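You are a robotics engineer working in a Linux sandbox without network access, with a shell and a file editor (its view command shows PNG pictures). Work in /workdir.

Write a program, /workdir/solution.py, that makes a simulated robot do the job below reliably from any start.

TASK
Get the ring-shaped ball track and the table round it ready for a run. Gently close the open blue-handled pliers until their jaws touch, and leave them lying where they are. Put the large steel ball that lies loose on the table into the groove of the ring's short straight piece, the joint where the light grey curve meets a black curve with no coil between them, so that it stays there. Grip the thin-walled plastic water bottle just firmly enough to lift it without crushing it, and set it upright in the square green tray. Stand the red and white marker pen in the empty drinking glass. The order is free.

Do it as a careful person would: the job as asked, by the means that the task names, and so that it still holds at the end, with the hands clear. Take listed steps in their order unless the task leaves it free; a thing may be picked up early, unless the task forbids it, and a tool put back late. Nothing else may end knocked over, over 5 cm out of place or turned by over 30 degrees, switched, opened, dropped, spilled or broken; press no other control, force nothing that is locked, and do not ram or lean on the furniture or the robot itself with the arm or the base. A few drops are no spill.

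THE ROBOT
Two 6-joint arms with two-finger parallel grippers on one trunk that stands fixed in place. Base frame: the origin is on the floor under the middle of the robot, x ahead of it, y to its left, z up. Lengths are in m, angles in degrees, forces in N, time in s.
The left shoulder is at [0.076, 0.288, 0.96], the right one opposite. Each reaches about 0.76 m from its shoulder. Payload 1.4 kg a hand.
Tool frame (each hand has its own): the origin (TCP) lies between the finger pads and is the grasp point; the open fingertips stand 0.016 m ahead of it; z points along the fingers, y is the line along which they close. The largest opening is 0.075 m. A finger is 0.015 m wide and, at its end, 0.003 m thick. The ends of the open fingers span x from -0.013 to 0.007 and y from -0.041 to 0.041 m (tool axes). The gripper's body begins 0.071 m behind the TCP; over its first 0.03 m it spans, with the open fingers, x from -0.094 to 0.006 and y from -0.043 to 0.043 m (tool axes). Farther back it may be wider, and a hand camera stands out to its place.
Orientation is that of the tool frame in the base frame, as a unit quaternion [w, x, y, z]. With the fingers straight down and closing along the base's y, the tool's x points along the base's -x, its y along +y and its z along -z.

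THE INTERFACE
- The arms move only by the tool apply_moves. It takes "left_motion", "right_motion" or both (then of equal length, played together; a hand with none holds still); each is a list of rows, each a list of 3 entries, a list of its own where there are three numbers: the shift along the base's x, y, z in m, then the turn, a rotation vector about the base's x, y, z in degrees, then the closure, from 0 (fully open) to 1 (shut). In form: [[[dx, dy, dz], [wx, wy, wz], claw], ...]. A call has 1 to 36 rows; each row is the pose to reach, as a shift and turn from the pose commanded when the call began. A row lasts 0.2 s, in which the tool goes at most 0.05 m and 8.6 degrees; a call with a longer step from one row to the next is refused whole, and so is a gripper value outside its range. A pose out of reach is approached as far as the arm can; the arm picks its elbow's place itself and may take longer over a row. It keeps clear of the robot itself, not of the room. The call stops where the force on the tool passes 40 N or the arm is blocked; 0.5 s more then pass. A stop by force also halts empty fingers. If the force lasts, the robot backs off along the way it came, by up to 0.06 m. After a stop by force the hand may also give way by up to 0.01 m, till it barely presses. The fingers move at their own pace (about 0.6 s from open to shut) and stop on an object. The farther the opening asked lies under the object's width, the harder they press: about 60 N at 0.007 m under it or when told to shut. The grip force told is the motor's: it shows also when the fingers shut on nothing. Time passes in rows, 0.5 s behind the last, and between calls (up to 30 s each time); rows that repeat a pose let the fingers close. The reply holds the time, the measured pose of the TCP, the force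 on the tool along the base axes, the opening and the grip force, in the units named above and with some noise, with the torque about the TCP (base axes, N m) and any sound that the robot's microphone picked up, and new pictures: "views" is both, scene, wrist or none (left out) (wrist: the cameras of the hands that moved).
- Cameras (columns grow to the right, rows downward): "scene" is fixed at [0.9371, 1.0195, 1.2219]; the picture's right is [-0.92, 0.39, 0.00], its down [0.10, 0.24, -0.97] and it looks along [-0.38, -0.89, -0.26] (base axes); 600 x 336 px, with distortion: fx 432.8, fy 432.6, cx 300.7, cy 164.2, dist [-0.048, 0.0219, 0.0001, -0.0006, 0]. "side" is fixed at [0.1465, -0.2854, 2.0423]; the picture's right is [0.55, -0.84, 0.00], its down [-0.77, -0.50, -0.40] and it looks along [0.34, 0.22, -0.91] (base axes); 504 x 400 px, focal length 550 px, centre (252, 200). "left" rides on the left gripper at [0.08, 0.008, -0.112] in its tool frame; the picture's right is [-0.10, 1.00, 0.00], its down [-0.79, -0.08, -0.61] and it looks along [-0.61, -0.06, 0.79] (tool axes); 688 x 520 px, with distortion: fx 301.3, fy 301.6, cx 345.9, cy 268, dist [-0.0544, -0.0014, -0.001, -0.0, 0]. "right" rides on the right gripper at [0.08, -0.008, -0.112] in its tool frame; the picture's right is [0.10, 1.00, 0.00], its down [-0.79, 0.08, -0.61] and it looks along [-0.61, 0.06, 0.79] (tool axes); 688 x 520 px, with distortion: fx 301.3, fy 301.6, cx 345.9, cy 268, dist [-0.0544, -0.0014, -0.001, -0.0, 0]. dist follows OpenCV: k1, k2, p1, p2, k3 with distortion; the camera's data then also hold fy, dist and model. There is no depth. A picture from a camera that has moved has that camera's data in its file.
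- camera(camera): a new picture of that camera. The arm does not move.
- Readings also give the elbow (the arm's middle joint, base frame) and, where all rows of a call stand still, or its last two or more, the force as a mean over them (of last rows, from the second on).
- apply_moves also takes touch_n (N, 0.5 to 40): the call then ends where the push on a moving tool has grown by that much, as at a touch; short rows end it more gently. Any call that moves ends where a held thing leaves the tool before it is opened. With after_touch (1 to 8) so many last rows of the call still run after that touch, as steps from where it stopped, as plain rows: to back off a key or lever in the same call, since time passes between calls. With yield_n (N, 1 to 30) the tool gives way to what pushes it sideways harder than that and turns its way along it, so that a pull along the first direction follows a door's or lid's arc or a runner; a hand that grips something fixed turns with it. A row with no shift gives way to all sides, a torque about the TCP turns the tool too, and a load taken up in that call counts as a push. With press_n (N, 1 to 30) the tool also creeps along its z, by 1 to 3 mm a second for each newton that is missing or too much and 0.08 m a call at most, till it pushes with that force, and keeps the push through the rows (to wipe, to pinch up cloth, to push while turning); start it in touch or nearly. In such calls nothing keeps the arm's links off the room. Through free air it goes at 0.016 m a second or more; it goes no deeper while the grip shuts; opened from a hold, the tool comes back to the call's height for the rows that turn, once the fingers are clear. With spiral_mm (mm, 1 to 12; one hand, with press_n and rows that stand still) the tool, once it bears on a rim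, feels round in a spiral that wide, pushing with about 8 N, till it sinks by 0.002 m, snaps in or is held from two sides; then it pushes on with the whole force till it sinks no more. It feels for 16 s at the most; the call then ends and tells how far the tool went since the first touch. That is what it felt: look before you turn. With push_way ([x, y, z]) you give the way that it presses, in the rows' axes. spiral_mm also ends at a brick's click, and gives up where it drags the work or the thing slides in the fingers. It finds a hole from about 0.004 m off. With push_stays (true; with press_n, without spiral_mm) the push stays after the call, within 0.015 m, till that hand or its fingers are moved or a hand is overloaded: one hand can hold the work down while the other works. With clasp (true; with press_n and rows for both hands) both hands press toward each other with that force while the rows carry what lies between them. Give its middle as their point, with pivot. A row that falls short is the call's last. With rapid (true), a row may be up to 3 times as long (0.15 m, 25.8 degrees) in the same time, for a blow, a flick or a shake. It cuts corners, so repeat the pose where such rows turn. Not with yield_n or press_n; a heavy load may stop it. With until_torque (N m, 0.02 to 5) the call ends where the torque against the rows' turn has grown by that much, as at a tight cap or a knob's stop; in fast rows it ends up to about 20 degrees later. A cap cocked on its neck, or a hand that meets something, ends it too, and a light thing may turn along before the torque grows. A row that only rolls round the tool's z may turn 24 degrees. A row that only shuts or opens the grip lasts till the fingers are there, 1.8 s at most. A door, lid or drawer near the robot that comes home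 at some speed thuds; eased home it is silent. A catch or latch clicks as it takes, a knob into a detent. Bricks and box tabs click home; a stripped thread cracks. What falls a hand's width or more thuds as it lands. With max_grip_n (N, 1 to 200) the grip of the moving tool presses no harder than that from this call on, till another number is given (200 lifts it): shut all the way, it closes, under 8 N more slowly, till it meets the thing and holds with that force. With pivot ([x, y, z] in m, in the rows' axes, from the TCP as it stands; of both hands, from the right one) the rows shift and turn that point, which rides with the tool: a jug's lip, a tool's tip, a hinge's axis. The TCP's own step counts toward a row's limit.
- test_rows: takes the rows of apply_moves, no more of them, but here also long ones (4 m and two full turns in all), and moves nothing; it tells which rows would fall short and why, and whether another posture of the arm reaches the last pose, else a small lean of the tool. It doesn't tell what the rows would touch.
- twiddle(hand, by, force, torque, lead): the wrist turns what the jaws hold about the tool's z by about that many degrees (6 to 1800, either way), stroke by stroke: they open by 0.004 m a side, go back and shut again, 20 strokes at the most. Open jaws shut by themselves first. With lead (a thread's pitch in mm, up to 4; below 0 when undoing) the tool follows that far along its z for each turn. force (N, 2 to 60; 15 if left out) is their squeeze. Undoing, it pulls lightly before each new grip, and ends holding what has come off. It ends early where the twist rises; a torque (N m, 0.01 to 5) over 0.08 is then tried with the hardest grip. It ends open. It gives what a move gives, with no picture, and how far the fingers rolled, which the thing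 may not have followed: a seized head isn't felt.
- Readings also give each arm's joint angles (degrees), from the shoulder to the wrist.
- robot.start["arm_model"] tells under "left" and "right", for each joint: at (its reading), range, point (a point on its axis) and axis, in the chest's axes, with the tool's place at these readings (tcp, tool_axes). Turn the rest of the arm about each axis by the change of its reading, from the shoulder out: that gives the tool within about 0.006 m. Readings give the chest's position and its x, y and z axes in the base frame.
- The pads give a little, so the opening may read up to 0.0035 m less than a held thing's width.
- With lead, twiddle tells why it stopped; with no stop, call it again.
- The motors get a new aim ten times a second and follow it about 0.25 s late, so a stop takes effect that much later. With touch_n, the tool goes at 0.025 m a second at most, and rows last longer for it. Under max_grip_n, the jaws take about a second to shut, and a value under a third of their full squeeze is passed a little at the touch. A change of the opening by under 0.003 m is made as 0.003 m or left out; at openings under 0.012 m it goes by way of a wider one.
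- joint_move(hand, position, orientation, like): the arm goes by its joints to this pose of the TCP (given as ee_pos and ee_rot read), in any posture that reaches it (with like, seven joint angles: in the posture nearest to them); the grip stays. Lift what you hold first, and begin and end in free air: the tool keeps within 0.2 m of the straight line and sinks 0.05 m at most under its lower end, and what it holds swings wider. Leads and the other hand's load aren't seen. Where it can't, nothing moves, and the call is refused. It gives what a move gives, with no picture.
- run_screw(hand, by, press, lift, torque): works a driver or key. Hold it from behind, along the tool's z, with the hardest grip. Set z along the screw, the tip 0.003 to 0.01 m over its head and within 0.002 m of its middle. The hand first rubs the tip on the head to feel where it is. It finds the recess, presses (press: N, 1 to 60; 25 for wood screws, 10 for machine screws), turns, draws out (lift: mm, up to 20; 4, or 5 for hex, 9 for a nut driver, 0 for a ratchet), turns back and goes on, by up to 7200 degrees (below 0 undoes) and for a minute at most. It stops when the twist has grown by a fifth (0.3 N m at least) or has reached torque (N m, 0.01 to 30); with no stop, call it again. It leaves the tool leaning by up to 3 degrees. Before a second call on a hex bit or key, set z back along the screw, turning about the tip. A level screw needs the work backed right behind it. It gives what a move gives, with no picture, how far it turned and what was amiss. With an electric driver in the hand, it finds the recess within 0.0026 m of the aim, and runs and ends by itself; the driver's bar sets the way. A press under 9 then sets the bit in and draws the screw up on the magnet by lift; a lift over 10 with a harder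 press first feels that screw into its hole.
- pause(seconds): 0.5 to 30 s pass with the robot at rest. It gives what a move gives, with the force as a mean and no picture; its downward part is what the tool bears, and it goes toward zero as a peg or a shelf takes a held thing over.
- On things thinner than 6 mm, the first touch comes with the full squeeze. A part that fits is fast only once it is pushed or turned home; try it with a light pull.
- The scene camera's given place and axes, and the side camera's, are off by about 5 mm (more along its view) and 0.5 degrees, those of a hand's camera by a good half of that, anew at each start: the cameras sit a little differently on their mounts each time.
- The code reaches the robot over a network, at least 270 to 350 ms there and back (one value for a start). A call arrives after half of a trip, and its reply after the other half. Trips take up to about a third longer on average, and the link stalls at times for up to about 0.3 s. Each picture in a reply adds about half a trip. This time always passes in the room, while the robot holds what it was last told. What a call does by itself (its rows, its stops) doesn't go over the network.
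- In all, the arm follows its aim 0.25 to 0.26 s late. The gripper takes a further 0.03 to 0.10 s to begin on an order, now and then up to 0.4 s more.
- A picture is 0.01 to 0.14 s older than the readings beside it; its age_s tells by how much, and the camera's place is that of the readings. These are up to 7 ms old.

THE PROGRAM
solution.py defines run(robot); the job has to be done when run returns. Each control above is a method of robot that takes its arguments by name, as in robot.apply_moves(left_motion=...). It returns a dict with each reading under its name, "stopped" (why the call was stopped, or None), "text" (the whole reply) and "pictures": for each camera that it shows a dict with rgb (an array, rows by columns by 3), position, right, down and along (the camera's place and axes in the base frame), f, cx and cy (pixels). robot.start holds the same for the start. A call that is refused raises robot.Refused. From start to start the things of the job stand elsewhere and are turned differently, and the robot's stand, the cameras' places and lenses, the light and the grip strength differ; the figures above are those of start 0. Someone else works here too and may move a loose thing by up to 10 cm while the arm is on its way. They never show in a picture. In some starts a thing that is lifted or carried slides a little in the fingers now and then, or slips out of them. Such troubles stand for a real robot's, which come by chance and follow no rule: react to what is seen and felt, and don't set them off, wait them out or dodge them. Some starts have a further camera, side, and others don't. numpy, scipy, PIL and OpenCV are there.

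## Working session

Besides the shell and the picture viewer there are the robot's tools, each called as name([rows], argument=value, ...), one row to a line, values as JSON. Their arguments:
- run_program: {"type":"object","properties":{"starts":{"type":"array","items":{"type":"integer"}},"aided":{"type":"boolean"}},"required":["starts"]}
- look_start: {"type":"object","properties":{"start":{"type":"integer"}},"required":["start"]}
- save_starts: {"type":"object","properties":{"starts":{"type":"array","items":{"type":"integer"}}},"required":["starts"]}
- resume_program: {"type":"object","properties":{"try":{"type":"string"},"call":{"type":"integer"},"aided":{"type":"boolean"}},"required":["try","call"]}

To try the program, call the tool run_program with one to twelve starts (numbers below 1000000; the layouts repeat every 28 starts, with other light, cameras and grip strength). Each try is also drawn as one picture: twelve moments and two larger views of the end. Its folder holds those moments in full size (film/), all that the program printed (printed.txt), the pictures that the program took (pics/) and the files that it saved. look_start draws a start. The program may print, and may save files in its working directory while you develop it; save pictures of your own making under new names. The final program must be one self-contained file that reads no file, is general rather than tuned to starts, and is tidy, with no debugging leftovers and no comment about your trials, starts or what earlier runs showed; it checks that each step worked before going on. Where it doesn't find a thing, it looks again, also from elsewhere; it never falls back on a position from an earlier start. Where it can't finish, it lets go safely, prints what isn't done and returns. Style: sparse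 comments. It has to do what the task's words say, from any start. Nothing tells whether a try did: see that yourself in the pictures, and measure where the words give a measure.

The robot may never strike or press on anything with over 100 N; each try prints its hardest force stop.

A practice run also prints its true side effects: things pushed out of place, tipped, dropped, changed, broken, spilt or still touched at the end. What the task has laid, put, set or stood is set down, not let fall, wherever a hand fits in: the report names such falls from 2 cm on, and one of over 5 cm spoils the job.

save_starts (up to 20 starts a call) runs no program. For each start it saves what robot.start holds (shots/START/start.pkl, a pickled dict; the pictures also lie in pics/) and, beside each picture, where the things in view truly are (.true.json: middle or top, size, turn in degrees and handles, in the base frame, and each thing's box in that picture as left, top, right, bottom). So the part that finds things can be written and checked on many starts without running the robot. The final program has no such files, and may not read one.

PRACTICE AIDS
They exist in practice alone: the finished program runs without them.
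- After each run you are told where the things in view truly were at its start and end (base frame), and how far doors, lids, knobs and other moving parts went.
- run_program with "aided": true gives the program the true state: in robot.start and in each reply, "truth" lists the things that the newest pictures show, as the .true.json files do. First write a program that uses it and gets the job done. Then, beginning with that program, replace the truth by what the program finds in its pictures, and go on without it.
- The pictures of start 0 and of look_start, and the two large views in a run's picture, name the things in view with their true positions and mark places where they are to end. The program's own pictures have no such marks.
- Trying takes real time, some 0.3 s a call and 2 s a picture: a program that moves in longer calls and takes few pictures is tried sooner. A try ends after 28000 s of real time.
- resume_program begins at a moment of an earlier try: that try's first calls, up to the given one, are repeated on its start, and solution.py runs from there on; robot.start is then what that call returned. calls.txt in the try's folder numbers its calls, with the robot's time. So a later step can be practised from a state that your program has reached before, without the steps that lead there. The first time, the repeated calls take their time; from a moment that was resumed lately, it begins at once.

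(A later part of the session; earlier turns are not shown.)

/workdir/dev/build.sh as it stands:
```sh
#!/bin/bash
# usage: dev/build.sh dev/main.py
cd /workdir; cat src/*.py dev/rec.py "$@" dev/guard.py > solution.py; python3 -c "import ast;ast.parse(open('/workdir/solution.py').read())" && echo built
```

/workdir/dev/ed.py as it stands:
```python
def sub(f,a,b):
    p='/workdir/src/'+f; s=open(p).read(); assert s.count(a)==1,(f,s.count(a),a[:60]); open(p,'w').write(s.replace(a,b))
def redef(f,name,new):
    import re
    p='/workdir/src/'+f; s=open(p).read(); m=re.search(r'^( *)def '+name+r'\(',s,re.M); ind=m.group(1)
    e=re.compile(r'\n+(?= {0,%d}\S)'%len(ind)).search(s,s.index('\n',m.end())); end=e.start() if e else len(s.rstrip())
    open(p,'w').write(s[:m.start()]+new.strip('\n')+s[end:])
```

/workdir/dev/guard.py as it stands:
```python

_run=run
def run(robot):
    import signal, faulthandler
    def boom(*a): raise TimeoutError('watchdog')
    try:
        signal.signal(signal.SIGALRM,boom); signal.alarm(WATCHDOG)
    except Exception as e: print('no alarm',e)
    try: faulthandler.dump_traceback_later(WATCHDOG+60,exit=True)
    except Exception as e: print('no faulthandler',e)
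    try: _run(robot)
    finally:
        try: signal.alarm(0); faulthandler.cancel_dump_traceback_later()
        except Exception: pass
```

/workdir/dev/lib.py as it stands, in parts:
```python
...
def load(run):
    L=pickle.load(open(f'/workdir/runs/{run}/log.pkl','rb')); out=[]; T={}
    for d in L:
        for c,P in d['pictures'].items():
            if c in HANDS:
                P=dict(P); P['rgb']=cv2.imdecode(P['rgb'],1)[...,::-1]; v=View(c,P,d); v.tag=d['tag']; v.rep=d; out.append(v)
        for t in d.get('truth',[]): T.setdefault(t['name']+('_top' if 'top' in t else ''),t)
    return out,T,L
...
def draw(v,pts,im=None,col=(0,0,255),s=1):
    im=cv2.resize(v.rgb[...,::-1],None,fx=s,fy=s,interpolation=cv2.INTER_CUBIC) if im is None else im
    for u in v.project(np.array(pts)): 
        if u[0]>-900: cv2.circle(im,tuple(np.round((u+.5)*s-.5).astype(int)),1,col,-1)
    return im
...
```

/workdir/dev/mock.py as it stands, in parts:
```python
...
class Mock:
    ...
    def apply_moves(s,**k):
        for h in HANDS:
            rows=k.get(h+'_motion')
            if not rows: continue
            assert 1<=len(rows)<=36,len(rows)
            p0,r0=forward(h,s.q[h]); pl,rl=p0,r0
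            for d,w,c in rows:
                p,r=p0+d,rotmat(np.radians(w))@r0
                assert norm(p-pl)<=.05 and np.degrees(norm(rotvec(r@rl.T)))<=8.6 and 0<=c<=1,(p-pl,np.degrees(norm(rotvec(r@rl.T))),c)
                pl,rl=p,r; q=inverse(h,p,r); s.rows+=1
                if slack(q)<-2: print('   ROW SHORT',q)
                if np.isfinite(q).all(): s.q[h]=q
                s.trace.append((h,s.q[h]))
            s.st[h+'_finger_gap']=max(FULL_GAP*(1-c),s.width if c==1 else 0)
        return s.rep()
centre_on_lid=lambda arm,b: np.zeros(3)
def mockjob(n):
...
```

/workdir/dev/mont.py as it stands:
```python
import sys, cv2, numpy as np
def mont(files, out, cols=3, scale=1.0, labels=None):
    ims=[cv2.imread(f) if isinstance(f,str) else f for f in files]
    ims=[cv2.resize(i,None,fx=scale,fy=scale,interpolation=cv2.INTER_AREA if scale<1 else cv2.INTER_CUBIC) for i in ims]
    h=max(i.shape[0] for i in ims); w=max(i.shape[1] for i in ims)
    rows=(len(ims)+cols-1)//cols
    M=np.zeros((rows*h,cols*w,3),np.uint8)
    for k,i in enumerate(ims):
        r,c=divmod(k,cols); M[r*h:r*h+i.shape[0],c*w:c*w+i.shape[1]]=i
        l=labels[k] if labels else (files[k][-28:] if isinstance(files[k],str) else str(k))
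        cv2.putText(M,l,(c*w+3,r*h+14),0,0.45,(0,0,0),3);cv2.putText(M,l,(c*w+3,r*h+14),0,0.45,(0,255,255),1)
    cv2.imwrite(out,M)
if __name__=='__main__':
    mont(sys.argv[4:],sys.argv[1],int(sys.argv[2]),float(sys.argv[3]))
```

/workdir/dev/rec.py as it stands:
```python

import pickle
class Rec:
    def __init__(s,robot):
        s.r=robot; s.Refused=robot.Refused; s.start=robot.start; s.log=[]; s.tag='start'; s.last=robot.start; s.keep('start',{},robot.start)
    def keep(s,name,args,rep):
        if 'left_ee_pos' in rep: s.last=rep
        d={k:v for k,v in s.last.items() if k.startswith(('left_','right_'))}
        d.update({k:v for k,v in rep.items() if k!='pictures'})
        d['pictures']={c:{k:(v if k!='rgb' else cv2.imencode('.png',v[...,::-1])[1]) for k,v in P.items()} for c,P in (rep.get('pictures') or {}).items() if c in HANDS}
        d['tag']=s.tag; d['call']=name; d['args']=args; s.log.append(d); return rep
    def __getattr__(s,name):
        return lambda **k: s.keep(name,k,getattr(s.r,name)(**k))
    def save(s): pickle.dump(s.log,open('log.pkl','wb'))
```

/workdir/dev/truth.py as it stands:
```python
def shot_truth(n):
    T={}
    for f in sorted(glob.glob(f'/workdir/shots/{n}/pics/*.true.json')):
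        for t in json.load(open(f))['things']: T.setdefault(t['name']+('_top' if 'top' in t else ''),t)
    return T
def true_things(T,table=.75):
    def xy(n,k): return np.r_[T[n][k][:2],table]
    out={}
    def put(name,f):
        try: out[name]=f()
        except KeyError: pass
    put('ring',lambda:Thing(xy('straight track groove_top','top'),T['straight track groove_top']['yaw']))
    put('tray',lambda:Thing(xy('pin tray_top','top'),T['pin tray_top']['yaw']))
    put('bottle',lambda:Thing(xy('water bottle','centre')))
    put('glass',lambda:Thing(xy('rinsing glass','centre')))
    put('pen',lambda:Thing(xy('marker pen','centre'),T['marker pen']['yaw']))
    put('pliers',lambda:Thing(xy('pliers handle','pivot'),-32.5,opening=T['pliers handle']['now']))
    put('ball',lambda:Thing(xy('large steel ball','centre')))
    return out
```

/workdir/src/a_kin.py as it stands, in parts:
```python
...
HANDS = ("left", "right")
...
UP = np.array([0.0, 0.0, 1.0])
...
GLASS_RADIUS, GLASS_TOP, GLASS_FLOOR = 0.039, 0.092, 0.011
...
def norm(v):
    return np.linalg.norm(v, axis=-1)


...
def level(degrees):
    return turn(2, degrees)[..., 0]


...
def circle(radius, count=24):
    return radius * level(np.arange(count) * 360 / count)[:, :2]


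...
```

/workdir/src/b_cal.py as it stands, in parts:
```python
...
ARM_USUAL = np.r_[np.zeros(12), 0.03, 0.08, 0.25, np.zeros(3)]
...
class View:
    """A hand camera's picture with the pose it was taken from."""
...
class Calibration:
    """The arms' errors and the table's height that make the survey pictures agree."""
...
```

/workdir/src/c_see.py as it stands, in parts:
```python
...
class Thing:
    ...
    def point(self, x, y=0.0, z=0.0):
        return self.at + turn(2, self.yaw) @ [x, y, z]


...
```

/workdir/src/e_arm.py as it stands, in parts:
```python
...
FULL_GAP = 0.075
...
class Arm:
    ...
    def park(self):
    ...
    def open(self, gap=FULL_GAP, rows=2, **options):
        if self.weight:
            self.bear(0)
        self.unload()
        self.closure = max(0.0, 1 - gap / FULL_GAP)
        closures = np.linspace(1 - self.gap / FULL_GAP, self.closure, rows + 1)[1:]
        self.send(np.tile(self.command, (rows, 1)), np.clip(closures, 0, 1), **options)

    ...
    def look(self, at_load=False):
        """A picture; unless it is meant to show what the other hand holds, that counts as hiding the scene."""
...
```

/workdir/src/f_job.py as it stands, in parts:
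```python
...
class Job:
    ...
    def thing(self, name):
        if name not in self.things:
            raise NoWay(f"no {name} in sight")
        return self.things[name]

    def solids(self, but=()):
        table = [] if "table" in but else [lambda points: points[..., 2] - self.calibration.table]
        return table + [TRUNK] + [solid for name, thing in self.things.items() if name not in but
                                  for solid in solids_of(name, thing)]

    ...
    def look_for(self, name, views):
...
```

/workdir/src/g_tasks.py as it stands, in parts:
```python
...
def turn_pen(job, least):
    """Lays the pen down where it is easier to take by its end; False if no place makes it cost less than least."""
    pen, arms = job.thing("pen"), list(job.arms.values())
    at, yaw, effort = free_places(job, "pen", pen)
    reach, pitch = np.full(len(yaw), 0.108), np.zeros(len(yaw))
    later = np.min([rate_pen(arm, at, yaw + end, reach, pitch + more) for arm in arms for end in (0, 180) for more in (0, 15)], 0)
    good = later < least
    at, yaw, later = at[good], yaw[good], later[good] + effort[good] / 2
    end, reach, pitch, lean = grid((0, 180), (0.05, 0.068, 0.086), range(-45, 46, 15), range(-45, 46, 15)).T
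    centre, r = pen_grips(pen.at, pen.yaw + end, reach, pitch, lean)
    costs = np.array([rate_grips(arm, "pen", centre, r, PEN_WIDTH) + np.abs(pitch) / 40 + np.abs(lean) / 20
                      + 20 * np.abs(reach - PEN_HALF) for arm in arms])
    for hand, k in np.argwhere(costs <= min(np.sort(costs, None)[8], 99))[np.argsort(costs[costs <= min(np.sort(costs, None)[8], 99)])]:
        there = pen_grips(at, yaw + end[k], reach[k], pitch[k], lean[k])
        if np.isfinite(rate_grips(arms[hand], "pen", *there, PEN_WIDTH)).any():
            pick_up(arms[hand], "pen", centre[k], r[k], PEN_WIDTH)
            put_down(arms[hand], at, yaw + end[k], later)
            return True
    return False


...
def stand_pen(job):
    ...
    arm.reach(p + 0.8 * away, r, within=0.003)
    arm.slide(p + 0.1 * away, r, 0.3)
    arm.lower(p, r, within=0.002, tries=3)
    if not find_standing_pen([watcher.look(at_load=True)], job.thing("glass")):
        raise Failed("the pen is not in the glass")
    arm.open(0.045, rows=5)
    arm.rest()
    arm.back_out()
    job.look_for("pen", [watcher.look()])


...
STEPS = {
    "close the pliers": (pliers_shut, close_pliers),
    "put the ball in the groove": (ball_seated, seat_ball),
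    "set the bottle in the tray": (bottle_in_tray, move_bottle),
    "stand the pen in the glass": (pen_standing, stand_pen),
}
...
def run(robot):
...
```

```bash
cd /workdir; python3 - <<'E'
exec(open('dev/ed.py').read())
f='g_tasks.py'
sub(f,'''    for hand, k in np.argwhere(costs <= min(np.sort(costs, None)[8], 99))[np.argsort(costs[costs <= min(np.sort(costs, None)[8], 99)])]:
''','''    for n in np.argsort(costs, None)[:min(20, np.isfinite(costs).sum())]:
        hand, k = np.unravel_index(n, costs.shape)
''')
sub(f,'''    job.look_for("pen", [watcher.look()])
''','''    if standing := find_standing_pen([watcher.look()], job.thing("glass")):
        job.things["standing pen"] = standing
''')
s=open('dev/mock.py').read()
a=s.index('centre_on_lid=')
s=s[:a].replace("s.st[h+'_finger_gap']=max(FULL_GAP*(1-c),s.width if c==1 else 0)","s.st[h+'_finger_gap']=max(FULL_GAP*(1-c),s.width if c>.87 else 0); s.st[h+'_grip_force']=6*(c>.87)")+'''
beside_lid=lambda v,b: np.zeros(3)
bottle_slid=pen_slid=lambda *a: False
tray_in_place=lambda *a: True
find_standing_pen=lambda views,glass: Thing(glass.at,0)
Arm.look=lambda self,at_load=False: None
def mock_round(job):
    for a in job.arms.values(): a.park()
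    T=job.things
    if 'standing pen' in T: T.pop('pen',None)
    if 'ball' in T and norm(T['ball'].at-T['ring'].at)<.02: T['seated ball']=Thing(T.pop('ball').at+.05*UP)
Job.look_round=mock_round
Job.confirm=lambda s,name,view,p,r:(p,r)
def wrap(step,done,do,w):
    def f(job):
        m=job.robot; t=time.time(); m.width=w; c=m.n; rows=m.rows; m.note=''
        try:
            do(job)
            if do==close_pliers: job.things['pliers'].opening=0
        finally: OUT.append('%s %s%.0fs'%(do.__name__[:11],m.note,time.time()-t))
    STEPS[step]=(done,f)
for (step,(done,do)),w in zip(list(STEPS.items()),(.009,.018,.064,.018)): wrap(step,done,do,w)
_ch=cheapest
def cheapest(costs,what):
    k=_ch(costs,what); M.note+='%s%.1f '%('lr'[k[0]] if len(k)>1 else '',np.min(costs)); return k
def mock_cal(job):
    job.calibration=types.SimpleNamespace(table=.75,errors={h:ARM_USUAL for h in HANDS},locate=lambda v:None)
    job.things=true_things(shot_truth(job.robot.k)); job.on_table=[t.at[:2].copy() for t in job.things.values()]
    if SHAKE: shake(job)
Job.calibrate=mock_cal
SHAKE=int(os.environ.get('SHAKE',0))
def shake(job):
    rnd=np.random.default_rng(job.robot.k+100*SHAKE); name=rnd.choice(['ball','pen','glass','bottle','tray','pliers']); t=job.things[name]; at=t.at.copy()
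    R={'ball':.012,'pen':.012,'glass':.04,'bottle':.032,'tray':.06,'pliers':.03}[name]
    for _ in range(200):
        t.at=at+rnd.uniform(.04,.1)*level(rnd.uniform(0,360))
        pts=np.array([t.point(x,0,.005) for x in {'pen':(-.06,-.03,0,.03,.06),'pliers':(-.07,-.03,.02)}.get(name,(0,))])
        d=min(s(pts).min() for s in job.solids(but=['table',name]))
        if d>R+.02 and t.at[0]>job.on_table[5][0]-.01 and t.at[1]>-.27 and norm(t.at-job.things['tray'].at)>.08*(name!='tray')-1e-9: break
    OUT.append(f'[{name} {(t.at-at)[:2].round(2)}]')
if __name__=='__main__':
  for n in map(int,sys.argv[1:] or range(28)):
    M=Mock(n); M.k=n; OUT=[]; _p=print; print=lambda *a:OUT.append(' '.join(map(str,a)))
    try: run(M)
    finally: print=_p; print(n,' | '.join(OUT),'calls',M.n,flush=True)
'''
open('dev/mock.py','w').write(s)
E
(OMP_NUM_THREADS=1 timeout 550 python3 dev/mock.py $(seq 0 13) > /tmp/m0.txt 2>&1 &  OMP_NUM_THREADS=1 timeout 550 python3 dev/mock.py $(seq 14 27) > /tmp/m1.txt 2>&1; wait); cat /tmp/m0.txt /tmp/m1.txt
```

```text
0 close_plier r0.2 0s | seat_ball l1.5 1s | move_bottle 0.6 0.0 1s | stand_pen 3.1 1s | stand_pen l1.2 0.5 1s | all done calls 158
1 close_plier r0.0 0s | seat_ball l0.8 1s | move_bottle 0.6 0.0 1s | stand_pen r0.6 0.1 4s | all done calls 119
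2 close_plier r0.0 0s | seat_ball l0.6 1s | move_bottle 0.6 0.0 1s | stand_pen r1.1 0.1 3s | all done calls 136
3 close_plier r0.3 0s | seat_ball l1.7 1s | move_bottle 1.1 0.0 1s | stand_pen l2.4 0.1 2s | all done calls 121
4 close_plier r0.3 0s | seat_ball l2.1 1s | move_bottle 0.7 0.0 1s | stand_pen r0.7 0.1 3s | all done calls 124
5 close_plier r0.0 0s | seat_ball l0.6 1s | move_bottle 0.6 0.0 1s | stand_pen r1.1 0.1 3s | all done calls 120
6 close_plier r0.3 0s | seat_ball l1.8 1s | move_bottle 1.1 0.0 1s | stand_pen r1.9 0.1 3s | all done calls 123
7 close_plier r0.0 0s | seat_ball l0.6 1s | move_bottle 0.6 0.0 1s | stand_pen l0.5 0.1 2s | all done calls 131
8 close_plier r0.3 0s | seat_ball l0.7 1s | move_bottle 1.0 0.0 2s | stand_pen r0.2 0.1 3s | all done calls 111
9 close_plier r0.0 0s | seat_ball l0.4 1s | move_bottle 0.6 0.0 1s | stand_pen r0.7 0.1 3s | all done calls 127
10 close_plier r0.0 0s | seat_ball l1.5 1s | move_bottle 0.7 0.1 2s | stand_pen l1.2 0.1 4s | all done calls 124
11 close_plier r0.2 0s | seat_ball l1.3 1s | move_bottle 0.6 0.0 1s | stand_pen l2.4 0.5 1s | all done calls 121
12 close_plier r0.3 0s | seat_ball l2.3 0s | move_bottle 0.7 0.1 1s | stand_pen r0.4 0.1 2s | all done calls 123
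13 close_plier r0.2 0s | seat_ball l1.3 1s | move_bottle 0.6 0.0 1s | stand_pen r0.5 0.1 2s | all done calls 130
14 close_plier r0.0 0s | seat_ball l0.7 1s | move_bottle 0.6 0.0 1s | stand_pen l1.0 0.1 2s | all done calls 122
15 close_plier r0.0 0s | seat_ball l1.2 1s | move_bottle 0.6 0.0 1s | stand_pen l0.7 0.1 4s | all done calls 129
16 close_plier r0.4 0s | seat_ball l2.4 1s | move_bottle 1.2 0.0 2s | stand_pen l0.3 0.1 3s | all done calls 123
17 close_plier r0.2 0s | seat_ball l1.1 1s | move_bottle 0.9 0.0 1s | stand_pen r1.2 0.1 2s | all done calls 126
18 close_plier r0.2 0s | seat_ball l1.3 1s | move_bottle 0.6 0.0 1s | stand_pen 2.0 1s | stand_pen l0.8 0.5 1s | all done calls 147
19 close_plier r0.0 0s | seat_ball l1.7 1s | move_bottle 0.6 0.0 1s | stand_pen r0.3 0.1 3s | all done calls 116
20 close_plier r0.5 0s | seat_ball l1.9 1s | move_bottle 1.1 0.0 1s | stand_pen 3.1 4s | stand_pen l0.6 0.1 3s | all done calls 148
21 close_plier r0.2 0s | seat_ball l2.0 1s | move_bottle 1.6 0.0 0s | stand_pen r1.7 0.7 3s | all done calls 121
22 close_plier r0.0 0s | seat_ball l2.0 1s | move_bottle 0.6 0.0 1s | stand_pen r2.4 0.1 4s | all done calls 120
23 close_plier r0.0 0s | seat_ball l1.6 1s | move_bottle 0.8 0.0 1s | stand_pen 0.6 2s | stand_pen r0.4 0.1 2s | all done calls 147
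24 close_plier r0.0 0s | seat_ball l1.8 1s | move_bottle 0.6 0.0 1s | stand_pen l1.3 0.1 3s | all done calls 111
25 close_plier r0.3 0s | seat_ball l2.0 0s | move_bottle 0.6 0.0 1s | stand_pen r1.8 0.7 3s | all done calls 121
26 close_plier r0.1 0s | seat_ball l1.7 2s | move_bottle 0.6 0.0 1s | stand_pen l1.1 0.1 3s | all done calls 118
27 close_plier r0.2 0s | seat_ball l2.7 1s | move_bottle 1.1 0.0 1s | stand_pen l1.9 0.1 3s | all done calls 127
```

```bash
cd /workdir; cat > dev/y5.py <<'E'
WATCHDOG=3300
_main=run
def run(robot):
    import traceback
    b=Rec(robot); notes=[]; pr=print
    def note(*a): notes.append((len(b.log),' '.join(map(str,a))))
    globals()['print']=lambda *a:(note(*a),pr(len(b.log),*a))
    def wrap(o,name,after):
        f=getattr(o,name)
        def g(s,*a,**k):
            b.tag={'calibrate':'view','look_round':'round'}[name]; f(s,*a,**k); after(s)
        setattr(o,name,g)
    def cal(job):
        C=job.calibration; note('support',round(C.support),'table',round(C.table,4),[np.round(C.errors[h][:6],1).tolist() for h in HANDS])
        pickle.dump((C.errors,C.table,[(v.at,v.axes) for v in C.views]),open('cal.pkl','wb'))
    rounds=[]
    def rnd(job):
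        note('round',{k[:8]:round(float(t.score),2) for k,t in job.things.items()},'open',job.things.get('pliers',Thing(0)).opening)
        rounds.append((len(b.log),{k:dict(vars(t),at=t.at.copy()) for k,t in job.things.items()}))
    wrap(Job,'calibrate',cal); wrap(Job,'look_round',rnd)
    for step,(done,do) in list(STEPS.items()):
        def g(job,do=do):
            b.tag=do.__name__; note('>',b.tag); do(job)
        STEPS[step]=(done,g)
    for name in ('bottle_slid','pen_slid','tray_in_place','turn_pen'):
        def g(*a,f=globals()[name],name=name):
            out=f(*a)
            if bool(out)!=(name=='tray_in_place'): print('  ',name,out)
            return out
        globals()[name]=g
    fa=Job.find_again
    def g(s,name,w): fa(s,name,w); print('   found again',name)
    Job.find_again=g
    loc=Calibration.locate; poses=[]
    def g2(s,v): loc(s,v); poses.append((len(b.log)-1,v.at,v.axes,v.errors,v.support,v.in_front))
    Calibration.locate=g2
    try: _main(b)
    except BaseException: traceback.print_exc()
    finally:
        b.save(); pickle.dump(dict(notes=notes,rounds=rounds,poses=poses),open('notes.pkl','wb')); pr('t',b.last.get('time'))
E
dev/build.sh dev/y5.py
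```

```text
built
```

run_program(starts=[112,115,119,122,126,133], aided=true)

```text
start 112: the program ran to its end; ended at 1269 s after 507 calls; force stops 0; side effects: none; picture: runs/015_start112/film.png
truly, at the start (base frame, m): pliers handle middle [0.409, -0.009, 0.755], turned to 25.0 degrees (shut 0.0, open 30.0); large steel ball middle [0.569, 0.082, 0.759], turned 27.0 degrees; straight track groove top [0.655, 0.192, 0.791], turned -10.0 degrees; water bottle middle [0.74, -0.22, 0.856], turned -77.0 degrees; pin tray top [0.601, -0.163, 0.752], turned -135.0 degrees; marker pen middle [0.638, -0.028, 0.759], turned 108.0 degrees; rinsing glass middle [0.769, 0.03, 0.796], turned -38.0 degrees; pin tray middle [0.601, -0.163, 0.76], turned -135.0 degrees; long-nose pliers middle [0.446, 0.021, 0.755], turned -45.0 degrees; lid middle [0.74, -0.22, 0.96], turned -78.0 degrees; speckled track curve middle [0.554, 0.266, 0.787], turned -135.0 degrees
truly, at the end (base frame, m): pliers handle middle [0.409, 0.003, 0.755], turned to -0.0 degrees (shut 0.0, open 30.0); large steel ball middle [0.653, 0.191, 0.809], turned 78.0 degrees; straight track groove top [0.654, 0.19, 0.791], turned -9.0 degrees; water bottle middle [0.601, -0.165, 0.858], turned -77.0 degrees; pin tray top [0.601, -0.163, 0.752], turned -135.0 degrees; marker pen middle [0.761, 0.028, 0.829], turned -45.0 degrees; rinsing glass middle [0.769, 0.03, 0.796], turned -37.0 degrees; coil lead middle [0.483, 0.424, 0.796]; taped coil middle [0.517, 0.4, 0.789], turned -98.0 degrees; sensor wire middle [0.581, 0.379, 0.792]; sensor wire middle [0.581, 0.366, 0.791]; speckled track curve middle [0.554, 0.266, 0.787], turned -135.0 degrees; lid middle [0.601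, -0.165, 0.962], turned -77.0 degrees; sensor wire middle [0.46, 0.597, 0.754]; sensor wire middle [0.468, 0.597, 0.755]; coil lead middle [0.489, 0.61, 0.754]
truly, parts that move: pliers handle turns from 0 (shut) to 30 (open) degrees: 25 at the start, -0 to 25 on the way, -0 at the end; tare button slides from 0 (shut) to 2 (open) mm: -0 at the start, -0 to -0 on the way, -0 at the end; scale power button slides from 0 (shut) to 2 (open) mm: -0 at the start, -0 to -0 on the way, -0 at the end
219 set the bottle in the tray: the bottle slipped out
324 stand the pen in the glass: no pen at the known place
357 stand the pen in the glass: no pen at the known place
418    turn_pen True
508 all done
t 1269.2

start 115: the program ran to its end; ended at 1431 s after 586 calls; force stops 4, the hardest at 40 N; side effects: none; picture: runs/015_start115/film.png
truly, at the start (base frame, m): pliers handle middle [0.445, -0.044, 0.755], turned to 25.0 degrees (shut 0.0, open 30.0); large steel ball middle [0.569, 0.059, 0.759], turned 5.0 degrees; straight track groove top [0.69, 0.156, 0.791], turned -10.0 degrees; water bottle middle [0.798, -0.12, 0.856], turned 150.0 degrees; pin tray top [0.636, -0.198, 0.752], turned -135.0 degrees; marker pen middle [0.578, -0.11, 0.759], turned -156.0 degrees; rinsing glass middle [0.703, -0.001, 0.796], turned -139.0 degrees; long-nose pliers middle [0.481, -0.014, 0.755], turned -45.0 degrees; speckled track curve middle [0.589, 0.231, 0.787], turned -135.0 degrees; steel ball middle [0.549, 0.341, 0.798], turned -135.0 degrees
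truly, at the end (base frame, m): pliers handle middle [0.444, -0.032, 0.755], turned to -0.0 degrees (shut 0.0, open 30.0); large steel ball middle [0.688, 0.163, 0.809], turned -13.0 degrees; straight track groove top [0.691, 0.161, 0.791], turned -9.0 degrees; water bottle middle [0.766, -0.121, 0.856], turned 152.0 degrees; pin tray top [0.636, -0.198, 0.752], turned -135.0 degrees; marker pen middle [0.71, -0.02, 0.827], turned -70.0 degrees; rinsing glass middle [0.703, -0.001, 0.796], turned -139.0 degrees; coil lead middle [0.519, 0.388, 0.796]; steel ball middle [0.549, 0.341, 0.798], turned -135.0 degrees; taped coil middle [0.552, 0.365, 0.789], turned -98.0 degrees; sensor wire middle [0.496, 0.562, 0.754]; sensor wire middle [0.504, 0.562, 0.755]; sensor wire middle [0.617, 0.344, 0.792]; sensor wire middle [0.616, 0.331, 0.791]; coil lead middle [0.513, 0.582, 0.752]; coil lead middle [0.524, 0.575, 0.754]
truly, parts that move: pliers handle turns from 0 (shut) to 30 (open) degrees: 25 at the start, -0 to 25 on the way, -0 at the end; tare button slides from 0 (shut) to 2 (open) mm: -0 at the start, -0 to -0 on the way, -0 at the end; scale power button slides from 0 (shut) to 2 (open) mm: -0 at the start, -0 to -0 on the way, -0 at the end
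218 set the bottle in the tray: the right arm stopped: stopped in row 12 (right hand): the arm was blocked; the commanded pose is now the measured one
278 set the bottle in the tray: the right arm stopped: stopped in row 12 (right hand): the arm was blocked; the commanded pose is now the measured one
403 set the bottle in the tray: the right arm stopped: stopped in row 6 (right hand): the force on the tool passed its limit at 40 N (the readings are from after the stop); the commanded pose is now the measured one
446 set the bottle in the tray: the right arm stopped: stopped in row 6 (right hand): the force on the tool passed its limit at 40 N (the readings are from after the stop); the commanded pose is now the measured one
501 set the bottle in the tray: the right arm stopped: stopped in row 7 (right hand): the force on the tool passed its limit at 40 N (the readings are from after the stop); the commanded pose is now the measured one
556 set the bottle in the tray: the right arm stopped: stopped in row 6 (right hand): the force on the tool passed its limit at 40 N (the readings are from after the stop); the commanded pose is now the measured one
587 not done: set the bottle in the tray
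t 1431.0

start 119: the program ran to its end; ended at 1420 s after 602 calls; force stops 0; side effects: none; picture: runs/015_start119/film.png
truly, at the start (base frame, m): pliers handle middle [0.374, 0.027, 0.755], turned to 25.0 degrees (shut 0.0, open 30.0); large steel ball middle [0.509, 0.127, 0.759], turned -46.0 degrees; straight track groove top [0.62, 0.227, 0.791], turned -10.0 degrees; water bottle middle [0.778, -0.124, 0.856], turned -119.0 degrees; pin tray top [0.566, -0.127, 0.752], turned -135.0 degrees; marker pen middle [0.491, -0.062, 0.759], turned -156.0 degrees; rinsing glass middle [0.713, 0.027, 0.796], turned -58.0 degrees; pin tray middle [0.566, -0.127, 0.76], turned -135.0 degrees; long-nose pliers middle [0.41, 0.057, 0.755], turned -45.0 degrees; speckled track curve middle [0.518, 0.301, 0.787], turned -135.0 degrees; lid middle [0.778, -0.124, 0.96], turned -119.0 degrees; steel ball middle [0.478, 0.411, 0.798], turned -135.0 degrees
truly, at the end (base frame, m): pliers handle middle [0.373, 0.039, 0.755], turned to -0.0 degrees (shut 0.0, open 30.0); large steel ball middle [0.618, 0.223, 0.809], turned 20.0 degrees; straight track groove top [0.618, 0.222, 0.791], turned -10.0 degrees; water bottle middle [0.567, -0.13, 0.858], turned -121.0 degrees; pin tray top [0.566, -0.127, 0.752], turned -135.0 degrees; marker pen middle [0.724, 0.027, 0.822], turned 0.0 degrees; rinsing glass middle [0.713, 0.027, 0.796], turned -58.0 degrees; coil lead middle [0.448, 0.459, 0.796]; steel ball middle [0.478, 0.411, 0.798], turned -135.0 degrees; taped coil middle [0.482, 0.435, 0.789], turned -98.0 degrees; sensor wire middle [0.545, 0.402, 0.791]; sensor wire middle [0.546, 0.414, 0.792]; speckled track curve middle [0.518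, 0.301, 0.787], turned -135.0 degrees; lid middle [0.567, -0.13, 0.962], turned -121.0 degrees; sensor wire middle [0.425, 0.632, 0.754]; sensor wire middle [0.433, 0.632, 0.755]
truly, parts that move: pliers handle turns from 0 (shut) to 30 (open) degrees: 25 at the start, -0 to 25 on the way, -0 at the end; tare button slides from 0 (shut) to 2 (open) mm: -0 at the start, -0 to -0 on the way, -0 at the end; scale power button slides from 0 (shut) to 2 (open) mm: -0 at the start, -0 to -0 on the way, -0 at the end
314 stand the pen in the glass: lost sight of the glass
391    pen_slid True
405 stand the pen in the glass: the pen is not in the glass
474    pen_slid True
488 stand the pen in the glass: lost sight of the glass
603 all done
t 1420.2

start 122: the program ran to its end; ended at 828 s after 343 calls; force stops 0; side effects: none; picture: runs/015_start122/film.png
truly, at the start (base frame, m): pliers handle middle [0.339, -0.009, 0.755], turned to 25.0 degrees (shut 0.0, open 30.0); large steel ball middle [0.522, 0.103, 0.759], turned 132.0 degrees; straight track groove top [0.584, 0.192, 0.791], turned -10.0 degrees; water bottle middle [0.631, -0.1, 0.856], turned 176.0 degrees; pin tray top [0.53, -0.163, 0.752], turned -135.0 degrees; marker pen middle [0.494, -0.079, 0.759], turned -145.0 degrees; rinsing glass middle [0.59, 0.024, 0.796], turned -58.0 degrees; steel ball middle [0.443, 0.376, 0.798], turned -135.0 degrees; speckled track curve middle [0.483, 0.266, 0.787], turned -135.0 degrees; taped coil middle [0.446, 0.4, 0.789], turned -98.0 degrees; coil lead middle [0.412, 0.424, 0.796]; jumper wire middle [0.586, 0.385, 0.796]; jumper wire middle [0.598, 0.368, 0.799]; pin tray middle [0.53, -0.163, 0.76], turned -135.0 degrees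; jumper wire middle [0.601, 0.38, 0.791]; controller board middle [0.568, 0.407, 0.757], turned 5.0 degrees
truly, at the end (base frame, m): pliers handle middle [0.339, 0.003, 0.755], turned to -0.0 degrees (shut 0.0, open 30.0); large steel ball middle [0.576, 0.192, 0.81], turned 147.0 degrees; straight track groove top [0.584, 0.189, 0.791], turned -9.0 degrees; water bottle middle [0.533, -0.162, 0.858], turned 166.0 degrees; pin tray top [0.53, -0.163, 0.752], turned -135.0 degrees; marker pen middle [0.6, 0.007, 0.827], turned -57.0 degrees; rinsing glass middle [0.59, 0.024, 0.796], turned -58.0 degrees; coil lead middle [0.412, 0.424, 0.796]; steel ball middle [0.443, 0.376, 0.798], turned -135.0 degrees; taped coil middle [0.446, 0.4, 0.789], turned -98.0 degrees; sensor wire middle [0.511, 0.379, 0.792]; sensor wire middle [0.51, 0.366, 0.791]; lid middle [0.533, -0.162, 0.962], turned 166.0 degrees; speckled track curve middle [0.483, 0.266, 0.787], turned -135.0 degrees; sensor wire middle [0.39, 0.597, 0.754]; charcoal track curve middle [0.525, 0.519, 0.783], turned -135.0 degrees
truly, parts that move: pliers handle turns from 0 (shut) to 30 (open) degrees: 25 at the start, -0 to 25 on the way, -0 at the end; tare button slides from 0 (shut) to 2 (open) mm: -0 at the start, -0 to -0 on the way, -0 at the end; scale power button slides from 0 (shut) to 2 (open) mm: -0 at the start, -0 to -0 on the way, -0 at the end
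298    pen_slid True
344 all done
t 828.1

start 126: the program ran to its end; ended at 804 s after 335 calls; force stops 0; side effects: none; picture: runs/015_start126/film.png
truly, at the start (base frame, m): pliers handle middle [0.374, 0.027, 0.755], turned to 25.0 degrees (shut 0.0, open 30.0); large steel ball middle [0.544, 0.146, 0.759], turned 48.0 degrees; straight track groove top [0.62, 0.227, 0.791], turned -10.0 degrees; water bottle middle [0.735, -0.141, 0.856], turned 161.0 degrees; pin tray top [0.566, -0.127, 0.752], turned -135.0 degrees; marker pen middle [0.47, -0.065, 0.759], turned -165.0 degrees; rinsing glass middle [0.719, 0.05, 0.796], turned 127.0 degrees; long-nose pliers middle [0.41, 0.057, 0.755], turned -45.0 degrees; speckled track curve middle [0.518, 0.301, 0.787], turned -135.0 degrees; pin tray middle [0.566, -0.127, 0.76], turned -135.0 degrees
truly, at the end (base frame, m): pliers handle middle [0.374, 0.038, 0.755], turned to -0.0 degrees (shut 0.0, open 30.0); large steel ball middle [0.614, 0.225, 0.809], turned 136.0 degrees; straight track groove top [0.619, 0.222, 0.791], turned -9.0 degrees; water bottle middle [0.569, -0.129, 0.858], turned 161.0 degrees; pin tray top [0.566, -0.127, 0.752], turned -135.0 degrees; marker pen middle [0.729, 0.042, 0.822], turned -18.0 degrees; rinsing glass middle [0.719, 0.05, 0.796], turned 127.0 degrees; coil lead middle [0.448, 0.459, 0.796]; steel ball middle [0.478, 0.411, 0.798], turned -135.0 degrees; taped coil middle [0.482, 0.435, 0.789], turned -98.0 degrees; sensor wire middle [0.545, 0.402, 0.791]; sensor wire middle [0.546, 0.414, 0.792]; speckled track curve middle [0.518, 0.301, 0.787], turned -135.0 degrees; lid middle [0.569, -0.129, 0.962], turned 161.0 degrees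; sensor wire middle [0.425, 0.632, 0.754]; sensor wire middle [0.433, 0.632, 0.755]
truly, parts that move: pliers handle turns from 0 (shut) to 30 (open) degrees: 25 at the start, -0 to 25 on the way, -0 at the end; tare button slides from 0 (shut) to 2 (open) mm: -0 at the start, -0 to -0 on the way, -0 at the end; scale power button slides from 0 (shut) to 2 (open) mm: -0 at the start, -0 to -0 on the way, -0 at the end
336 all done
t 803.9

start 133: the program ran to its end; ended at 1223 s after 456 calls; force stops 0; side effects: none; picture: runs/015_start133/film.png
truly, at the start (base frame, m): pliers handle middle [0.409, -0.009, 0.755], turned to 25.0 degrees (shut 0.0, open 30.0); large steel ball middle [0.542, 0.092, 0.759], turned -178.0 degrees; straight track groove top [0.655, 0.192, 0.791], turned -10.0 degrees; water bottle middle [0.772, 0.001, 0.856], turned 172.0 degrees; pin tray top [0.601, -0.163, 0.752], turned -135.0 degrees; marker pen middle [0.516, -0.064, 0.759], turned -135.0 degrees; rinsing glass middle [0.631, 0.052, 0.796], turned 21.0 degrees; long-nose pliers middle [0.446, 0.021, 0.755], turned -45.0 degrees; speckled track curve middle [0.554, 0.266, 0.787], turned -135.0 degrees; steel ball middle [0.514, 0.376, 0.798], turned -135.0 degrees; pin tray middle [0.601, -0.163, 0.76], turned -135.0 degrees
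truly, at the end (base frame, m): pliers handle middle [0.409, 0.003, 0.755], turned to -0.0 degrees (shut 0.0, open 30.0); large steel ball middle [0.656, 0.194, 0.809], turned 41.0 degrees; straight track groove top [0.655, 0.193, 0.791], turned -10.0 degrees; water bottle middle [0.606, -0.154, 0.858], turned -165.0 degrees; pin tray top [0.597, -0.166, 0.752], turned -148.0 degrees; marker pen middle [0.516, -0.064, 0.759], turned -135.0 degrees; rinsing glass middle [0.631, 0.052, 0.796], turned 21.0 degrees; coil lead middle [0.483, 0.424, 0.796]; steel ball middle [0.514, 0.376, 0.798], turned -135.0 degrees; taped coil middle [0.517, 0.4, 0.789], turned -98.0 degrees; sensor wire middle [0.581, 0.379, 0.792]; sensor wire middle [0.581, 0.366, 0.791]; speckled track curve middle [0.554, 0.266, 0.787], turned -135.0 degrees; sensor wire middle [0.46, 0.597, 0.754]; sensor wire middle [0.468, 0.597, 0.755]; lid middle [0.606, -0.154, 0.962], turned -165.0 degrees
truly, parts that move: pliers handle turns from 0 (shut) to 30 (open) degrees: 25 at the start, -0 to 25 on the way, -0 at the end; tare button slides from 0 (shut) to 2 (open) mm: -0 at the start, -0 to -0 on the way, -0 at the end; scale power button slides from 0 (shut) to 2 (open) mm: -0 at the start, -0 to -0 on the way, -0 at the end
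89 close the pliers: the right arm stopped: stopped in row 2 (right hand): the held thing left the tool; the commanded pose is now the measured one
211    bottle_slid True
260 stand the pen in the glass: no pen at the known place
295 stand the pen in the glass: no pen at the known place
328 stand the pen in the glass: no pen at the known place
361 stand the pen in the glass: no pen at the known place
395 stand the pen in the glass: no pen at the known place
428 stand the pen in the glass: no pen at the known place
457 not done: stand the pen in the glass
t 1223.0
```

```bash
cd /workdir; cat >> dev/lib.py <<'E'
def opened(run):
    "views by call number (with the poses the program gave them), notes, things at each round, log"
    L=pickle.load(open(f'/workdir/runs/{run}/log.pkl','rb')); N=pickle.load(open(f'/workdir/runs/{run}/notes.pkl','rb')); V={}
    for k,at,axes,errors,support,front in N['poses']:
        d=L[k]; (c,P),=d['pictures'].items(); P=dict(P); P['rgb']=cv2.imdecode(P['rgb'],1)[...,::-1]
        v=View(c,P,d,front); v.at,v.axes,v.errors,v.support,v.tag,v.k=at,axes,errors,support,d['tag'],k; V[k]=v
    return V,N['notes'],[(k,{n:Thing(**t) for n,t in T.items()}) for k,T in N['rounds']],L
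def things_at(R,k): return [T for n,T in R if n<=k][-1]
def truth_at(L,k,name):
    for d in L[k::-1]:
        for t in d.get('truth',[]):
            if t['name']==name and 'centre' in t: return t
E
cat > dev/notes.py <<'E'
import sys,pickle
for run in sys.argv[1:]:
    print(run)
    for k,s in pickle.load(open(f'/workdir/runs/{run}/notes.pkl','rb'))['notes']: print(' ',k,s.replace("'",'')[:170])
E
python3 dev/notes.py 015_start{112,119,133} | cut -c1-150; python3 dev/notes.py 015_start115 | head -9
cat > /tmp/b.py <<'E'
exec(open('/workdir/dev/lib.py').read())
ims=[];lab=[]
for run,k in (('015_start112',323),('015_start133',259),('015_start119',313),('015_start119',404)):
    V,N,R,L=opened(run); ks=[n for n in V if n<=k and V[n].tag=='stand_pen'][-(1 if '119' not in run else 4 if k==313 else 3):]
    th=things_at(R,k)
    for n in ks:
        v=V[n]; pts=[th['pen'].point(x,0,.009) for x in np.linspace(-.068,.068,9)]+[th['glass'].point(*p,GLASS_TOP) for p in circle(GLASS_RADIUS)]
        ims.append(draw(v,pts,col=(0,255,0))); lab.append(f'{run[-3:]} {n} {v.hand} sup {v.support}')
mont(ims,'/tmp/m.png',3,.8,lab)
E
OMP_NUM_THREADS=1 python3 /tmp/b.py
```

```text
015_start112
  52 support 1047 table 0.7474 [[-0.2, 0.4, 0.7, -0.0, -0.4, 6.3], [0.3, 0.6, 1.0, -3.1, -1.5, -3.1]]
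  74 round {ring: 0.85, tray: 0.58, bottle: 0.64, glass: 0.68, pen: 0.68, pliers: 0.6, ball: 0.76} open 24
  74 > close_pliers
  126 round {ring: 0.84, tray: 0.58, bottle: 0.65, glass: 0.66, pen: 0.68, pliers: 0.66, ball: 0.78} open -2
  126 > seat_ball
  197 round {ring: 0.85, tray: 0.57, bottle: 0.64, glass: 0.68, pen: 0.68, pliers: 0.65, seated b: 0.95} open -2
  197 > move_bottle
  219 set the bottle in the tray: the bottle slipped out
  247 round {ring: 0.85, tray: 0.58, bottle: 0.64, glass: 0.69, pen: 0.69, pliers: 0.66, seated b: 0.95} open -2
  247 > move_bottle
  318 round {ring: 0.85, tray: 0.38, bottle: 0.68, glass: 0.7, pen: 0.67, pliers: 0.65, seated b: 0.95} open -2
  318 > stand_pen
  324 stand the pen in the glass: no pen at the known place
  352 round {ring: 0.85, tray: 0.37, bottle: 0.67, glass: 0.68, pen: 0.68, pliers: 0.65, seated b: 0.95} open -2
  352 > stand_pen
  357 stand the pen in the glass: no pen at the known place
  385 round {ring: 0.84, tray: 0.38, bottle: 0.67, glass: 0.67, pen: 0.67, pliers: 0.65, seated b: 0.96} open -2
  385 > stand_pen
  418    turn_pen True
  443 round {ring: 0.84, tray: 0.38, bottle: 0.67, glass: 0.68, pen: 0.71, pliers: 0.65, seated b: 0.95} open -2
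  443 > stand_pen
  508 round {ring: 0.85, tray: 0.38, bottle: 0.68, glass: 0.63, standing: 0.57, pliers: 0.65, seated b: 0.95} open -2
  508 all done
015_start119
  53 support 794 table 0.7489 [[-0.5, -0.0, 0.7, 3.1, 2.0, -2.5], [0.5, 0.2, 0.4, -2.2, -1.2, 0.8]]
  75 round {ring: 0.79, tray: 0.59, bottle: 0.57, glass: 0.76, pen: 0.76, pliers: 0.64, ball: 0.76} open 24
  75 > close_pliers
  129 round {ring: 0.8, tray: 0.59, bottle: 0.58, glass: 0.77, pen: 0.76, pliers: 0.66, ball: 0.75} open 0
  129 > seat_ball
  188 round {ring: 0.81, tray: 0.59, bottle: 0.58, glass: 0.75, pen: 0.76, pliers: 0.65, seated b: 0.95} open 0
  188 > move_bottle
  256 round {ring: 0.79, tray: 0.37, bottle: 0.75, glass: 0.74, pen: 0.76, pliers: 0.66, seated b: 0.95} open -2
  256 > stand_pen
  314 stand the pen in the glass: lost sight of the glass
  355 round {ring: 0.79, tray: 0.37, bottle: 0.75, glass: 0.76, pen: 0.61, pliers: 0.65, seated b: 0.95} open 0
  355 > stand_pen
  391    pen_slid True
  405 stand the pen in the glass: the pen is not in the glass
  443 round {ring: 0.79, tray: 0.37, bottle: 0.75, glass: 0.75, pen: 0.72, pliers: 0.66, seated b: 0.95} open 0
  443 > stand_pen
  474    pen_slid True
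  488 stand the pen in the glass: lost sight of the glass
  530 round {ring: 0.8, tray: 0.37, bottle: 0.76, glass: 0.77, pen: 0.71, pliers: 0.66, seated b: 0.95} open -2
  530 > stand_pen
  603 round {ring: 0.79, tray: 0.38, bottle: 0.74, glass: 0.66, standing: 0.64, pliers: 0.66, seated b: 0.95} open 0
  603 all done
015_start133
  51 support 965 table 0.7494 [[-0.2, -0.2, 0.4, -0.4, -0.7, 2.3], [0.3, 0.0, 0.3, 2.9, -1.8, 0.2]]
  73 round {ring: 0.78, tray: 0.58, bottle: 0.52, glass: 0.74, pen: 0.74, pliers: 0.62, ball: 0.77} open 24
  73 > close_pliers
  89 close the pliers: the right arm stopped: stopped in row 2 (right hand): the held thing left the tool; the commanded pose is now the measured one
  116 round {ring: 0.79, tray: 0.58, bottle: 0.52, glass: 0.74, pen: 0.74, pliers: 0.66, ball: 0.77} open -2
  116 > seat_ball
  176 round {ring: 0.79, tray: 0.58, bottle: 0.52, glass: 0.73, pen: 0.75, pliers: 0.64, seated b: 0.95} open -2
  176 > move_bottle
  211    bottle_slid True
  255 round {ring: 0.78, tray: 0.34, bottle: 0.74, glass: 0.74, pen: 0.75, pliers: 0.64, seated b: 0.95} open -2
  255 > stand_pen
  260 stand the pen in the glass: no pen at the known place
  289 round {ring: 0.78, tray: 0.34, bottle: 0.73, glass: 0.73, pen: 0.75, pliers: 0.65, seated b: 0.95} open -2
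  289 > stand_pen
  295 stand the pen in the glass: no pen at the known place
  323 round {ring: 0.78, tray: 0.34, bottle: 0.73, glass: 0.71, pen: 0.75, pliers: 0.64, seated b: 0.95} open -2
  323 > stand_pen
  328 stand the pen in the glass: no pen at the known place
  356 round {ring: 0.79, tray: 0.34, bottle: 0.73, glass: 0.73, pen: 0.74, pliers: 0.64, seated b: 0.93} open -2
  356 > stand_pen
  361 stand the pen in the glass: no pen at the known place
  390 round {ring: 0.77, tray: 0.33, bottle: 0.73, glass: 0.72, pen: 0.75, pliers: 0.65, seated b: 0.94} open -2
  390 > stand_pen
  395 stand the pen in the glass: no pen at the known place
  423 round {ring: 0.78, tray: 0.33, bottle: 0.73, glass: 0.73, pen: 0.73, pliers: 0.64, seated b: 0.88} open -2
  423 > stand_pen
  428 stand the pen in the glass: no pen at the known place
  457 round {ring: 0.78, tray: 0.33, bottle: 0.74, glass: 0.73, pen: 0.74, pliers: 0.65, seated b: 0.94} open -2
  457 not done: stand the pen in the glass
015_start115
  54 support 870 table 0.7536 [[-0.0, -0.1, 0.6, 0.7, 0.5, -2.9], [0.0, 0.3, -1.0, 10.9, 2.4, 2.1]]
  76 round {ring: 0.89, tray: 0.58, bottle: 0.63, glass: 0.79, pen: 0.68, pliers: 0.62, ball: 0.83} open 24
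  76 > close_pliers
  127 round {ring: 0.88, tray: 0.58, bottle: 0.62, glass: 0.77, pen: 0.68, pliers: 0.66, ball: 0.82} open -2
  127 > seat_ball
  186 round {ring: 0.88, tray: 0.58, bottle: 0.62, glass: 0.79, pen: 0.69, pliers: 0.67, seated b: 0.96} open -2
  186 > move_bottle
  218 set the bottle in the tray: the right arm stopped: stopped in row 12 (right hand): the arm was blocked; the commanded pose is now the measured one
```

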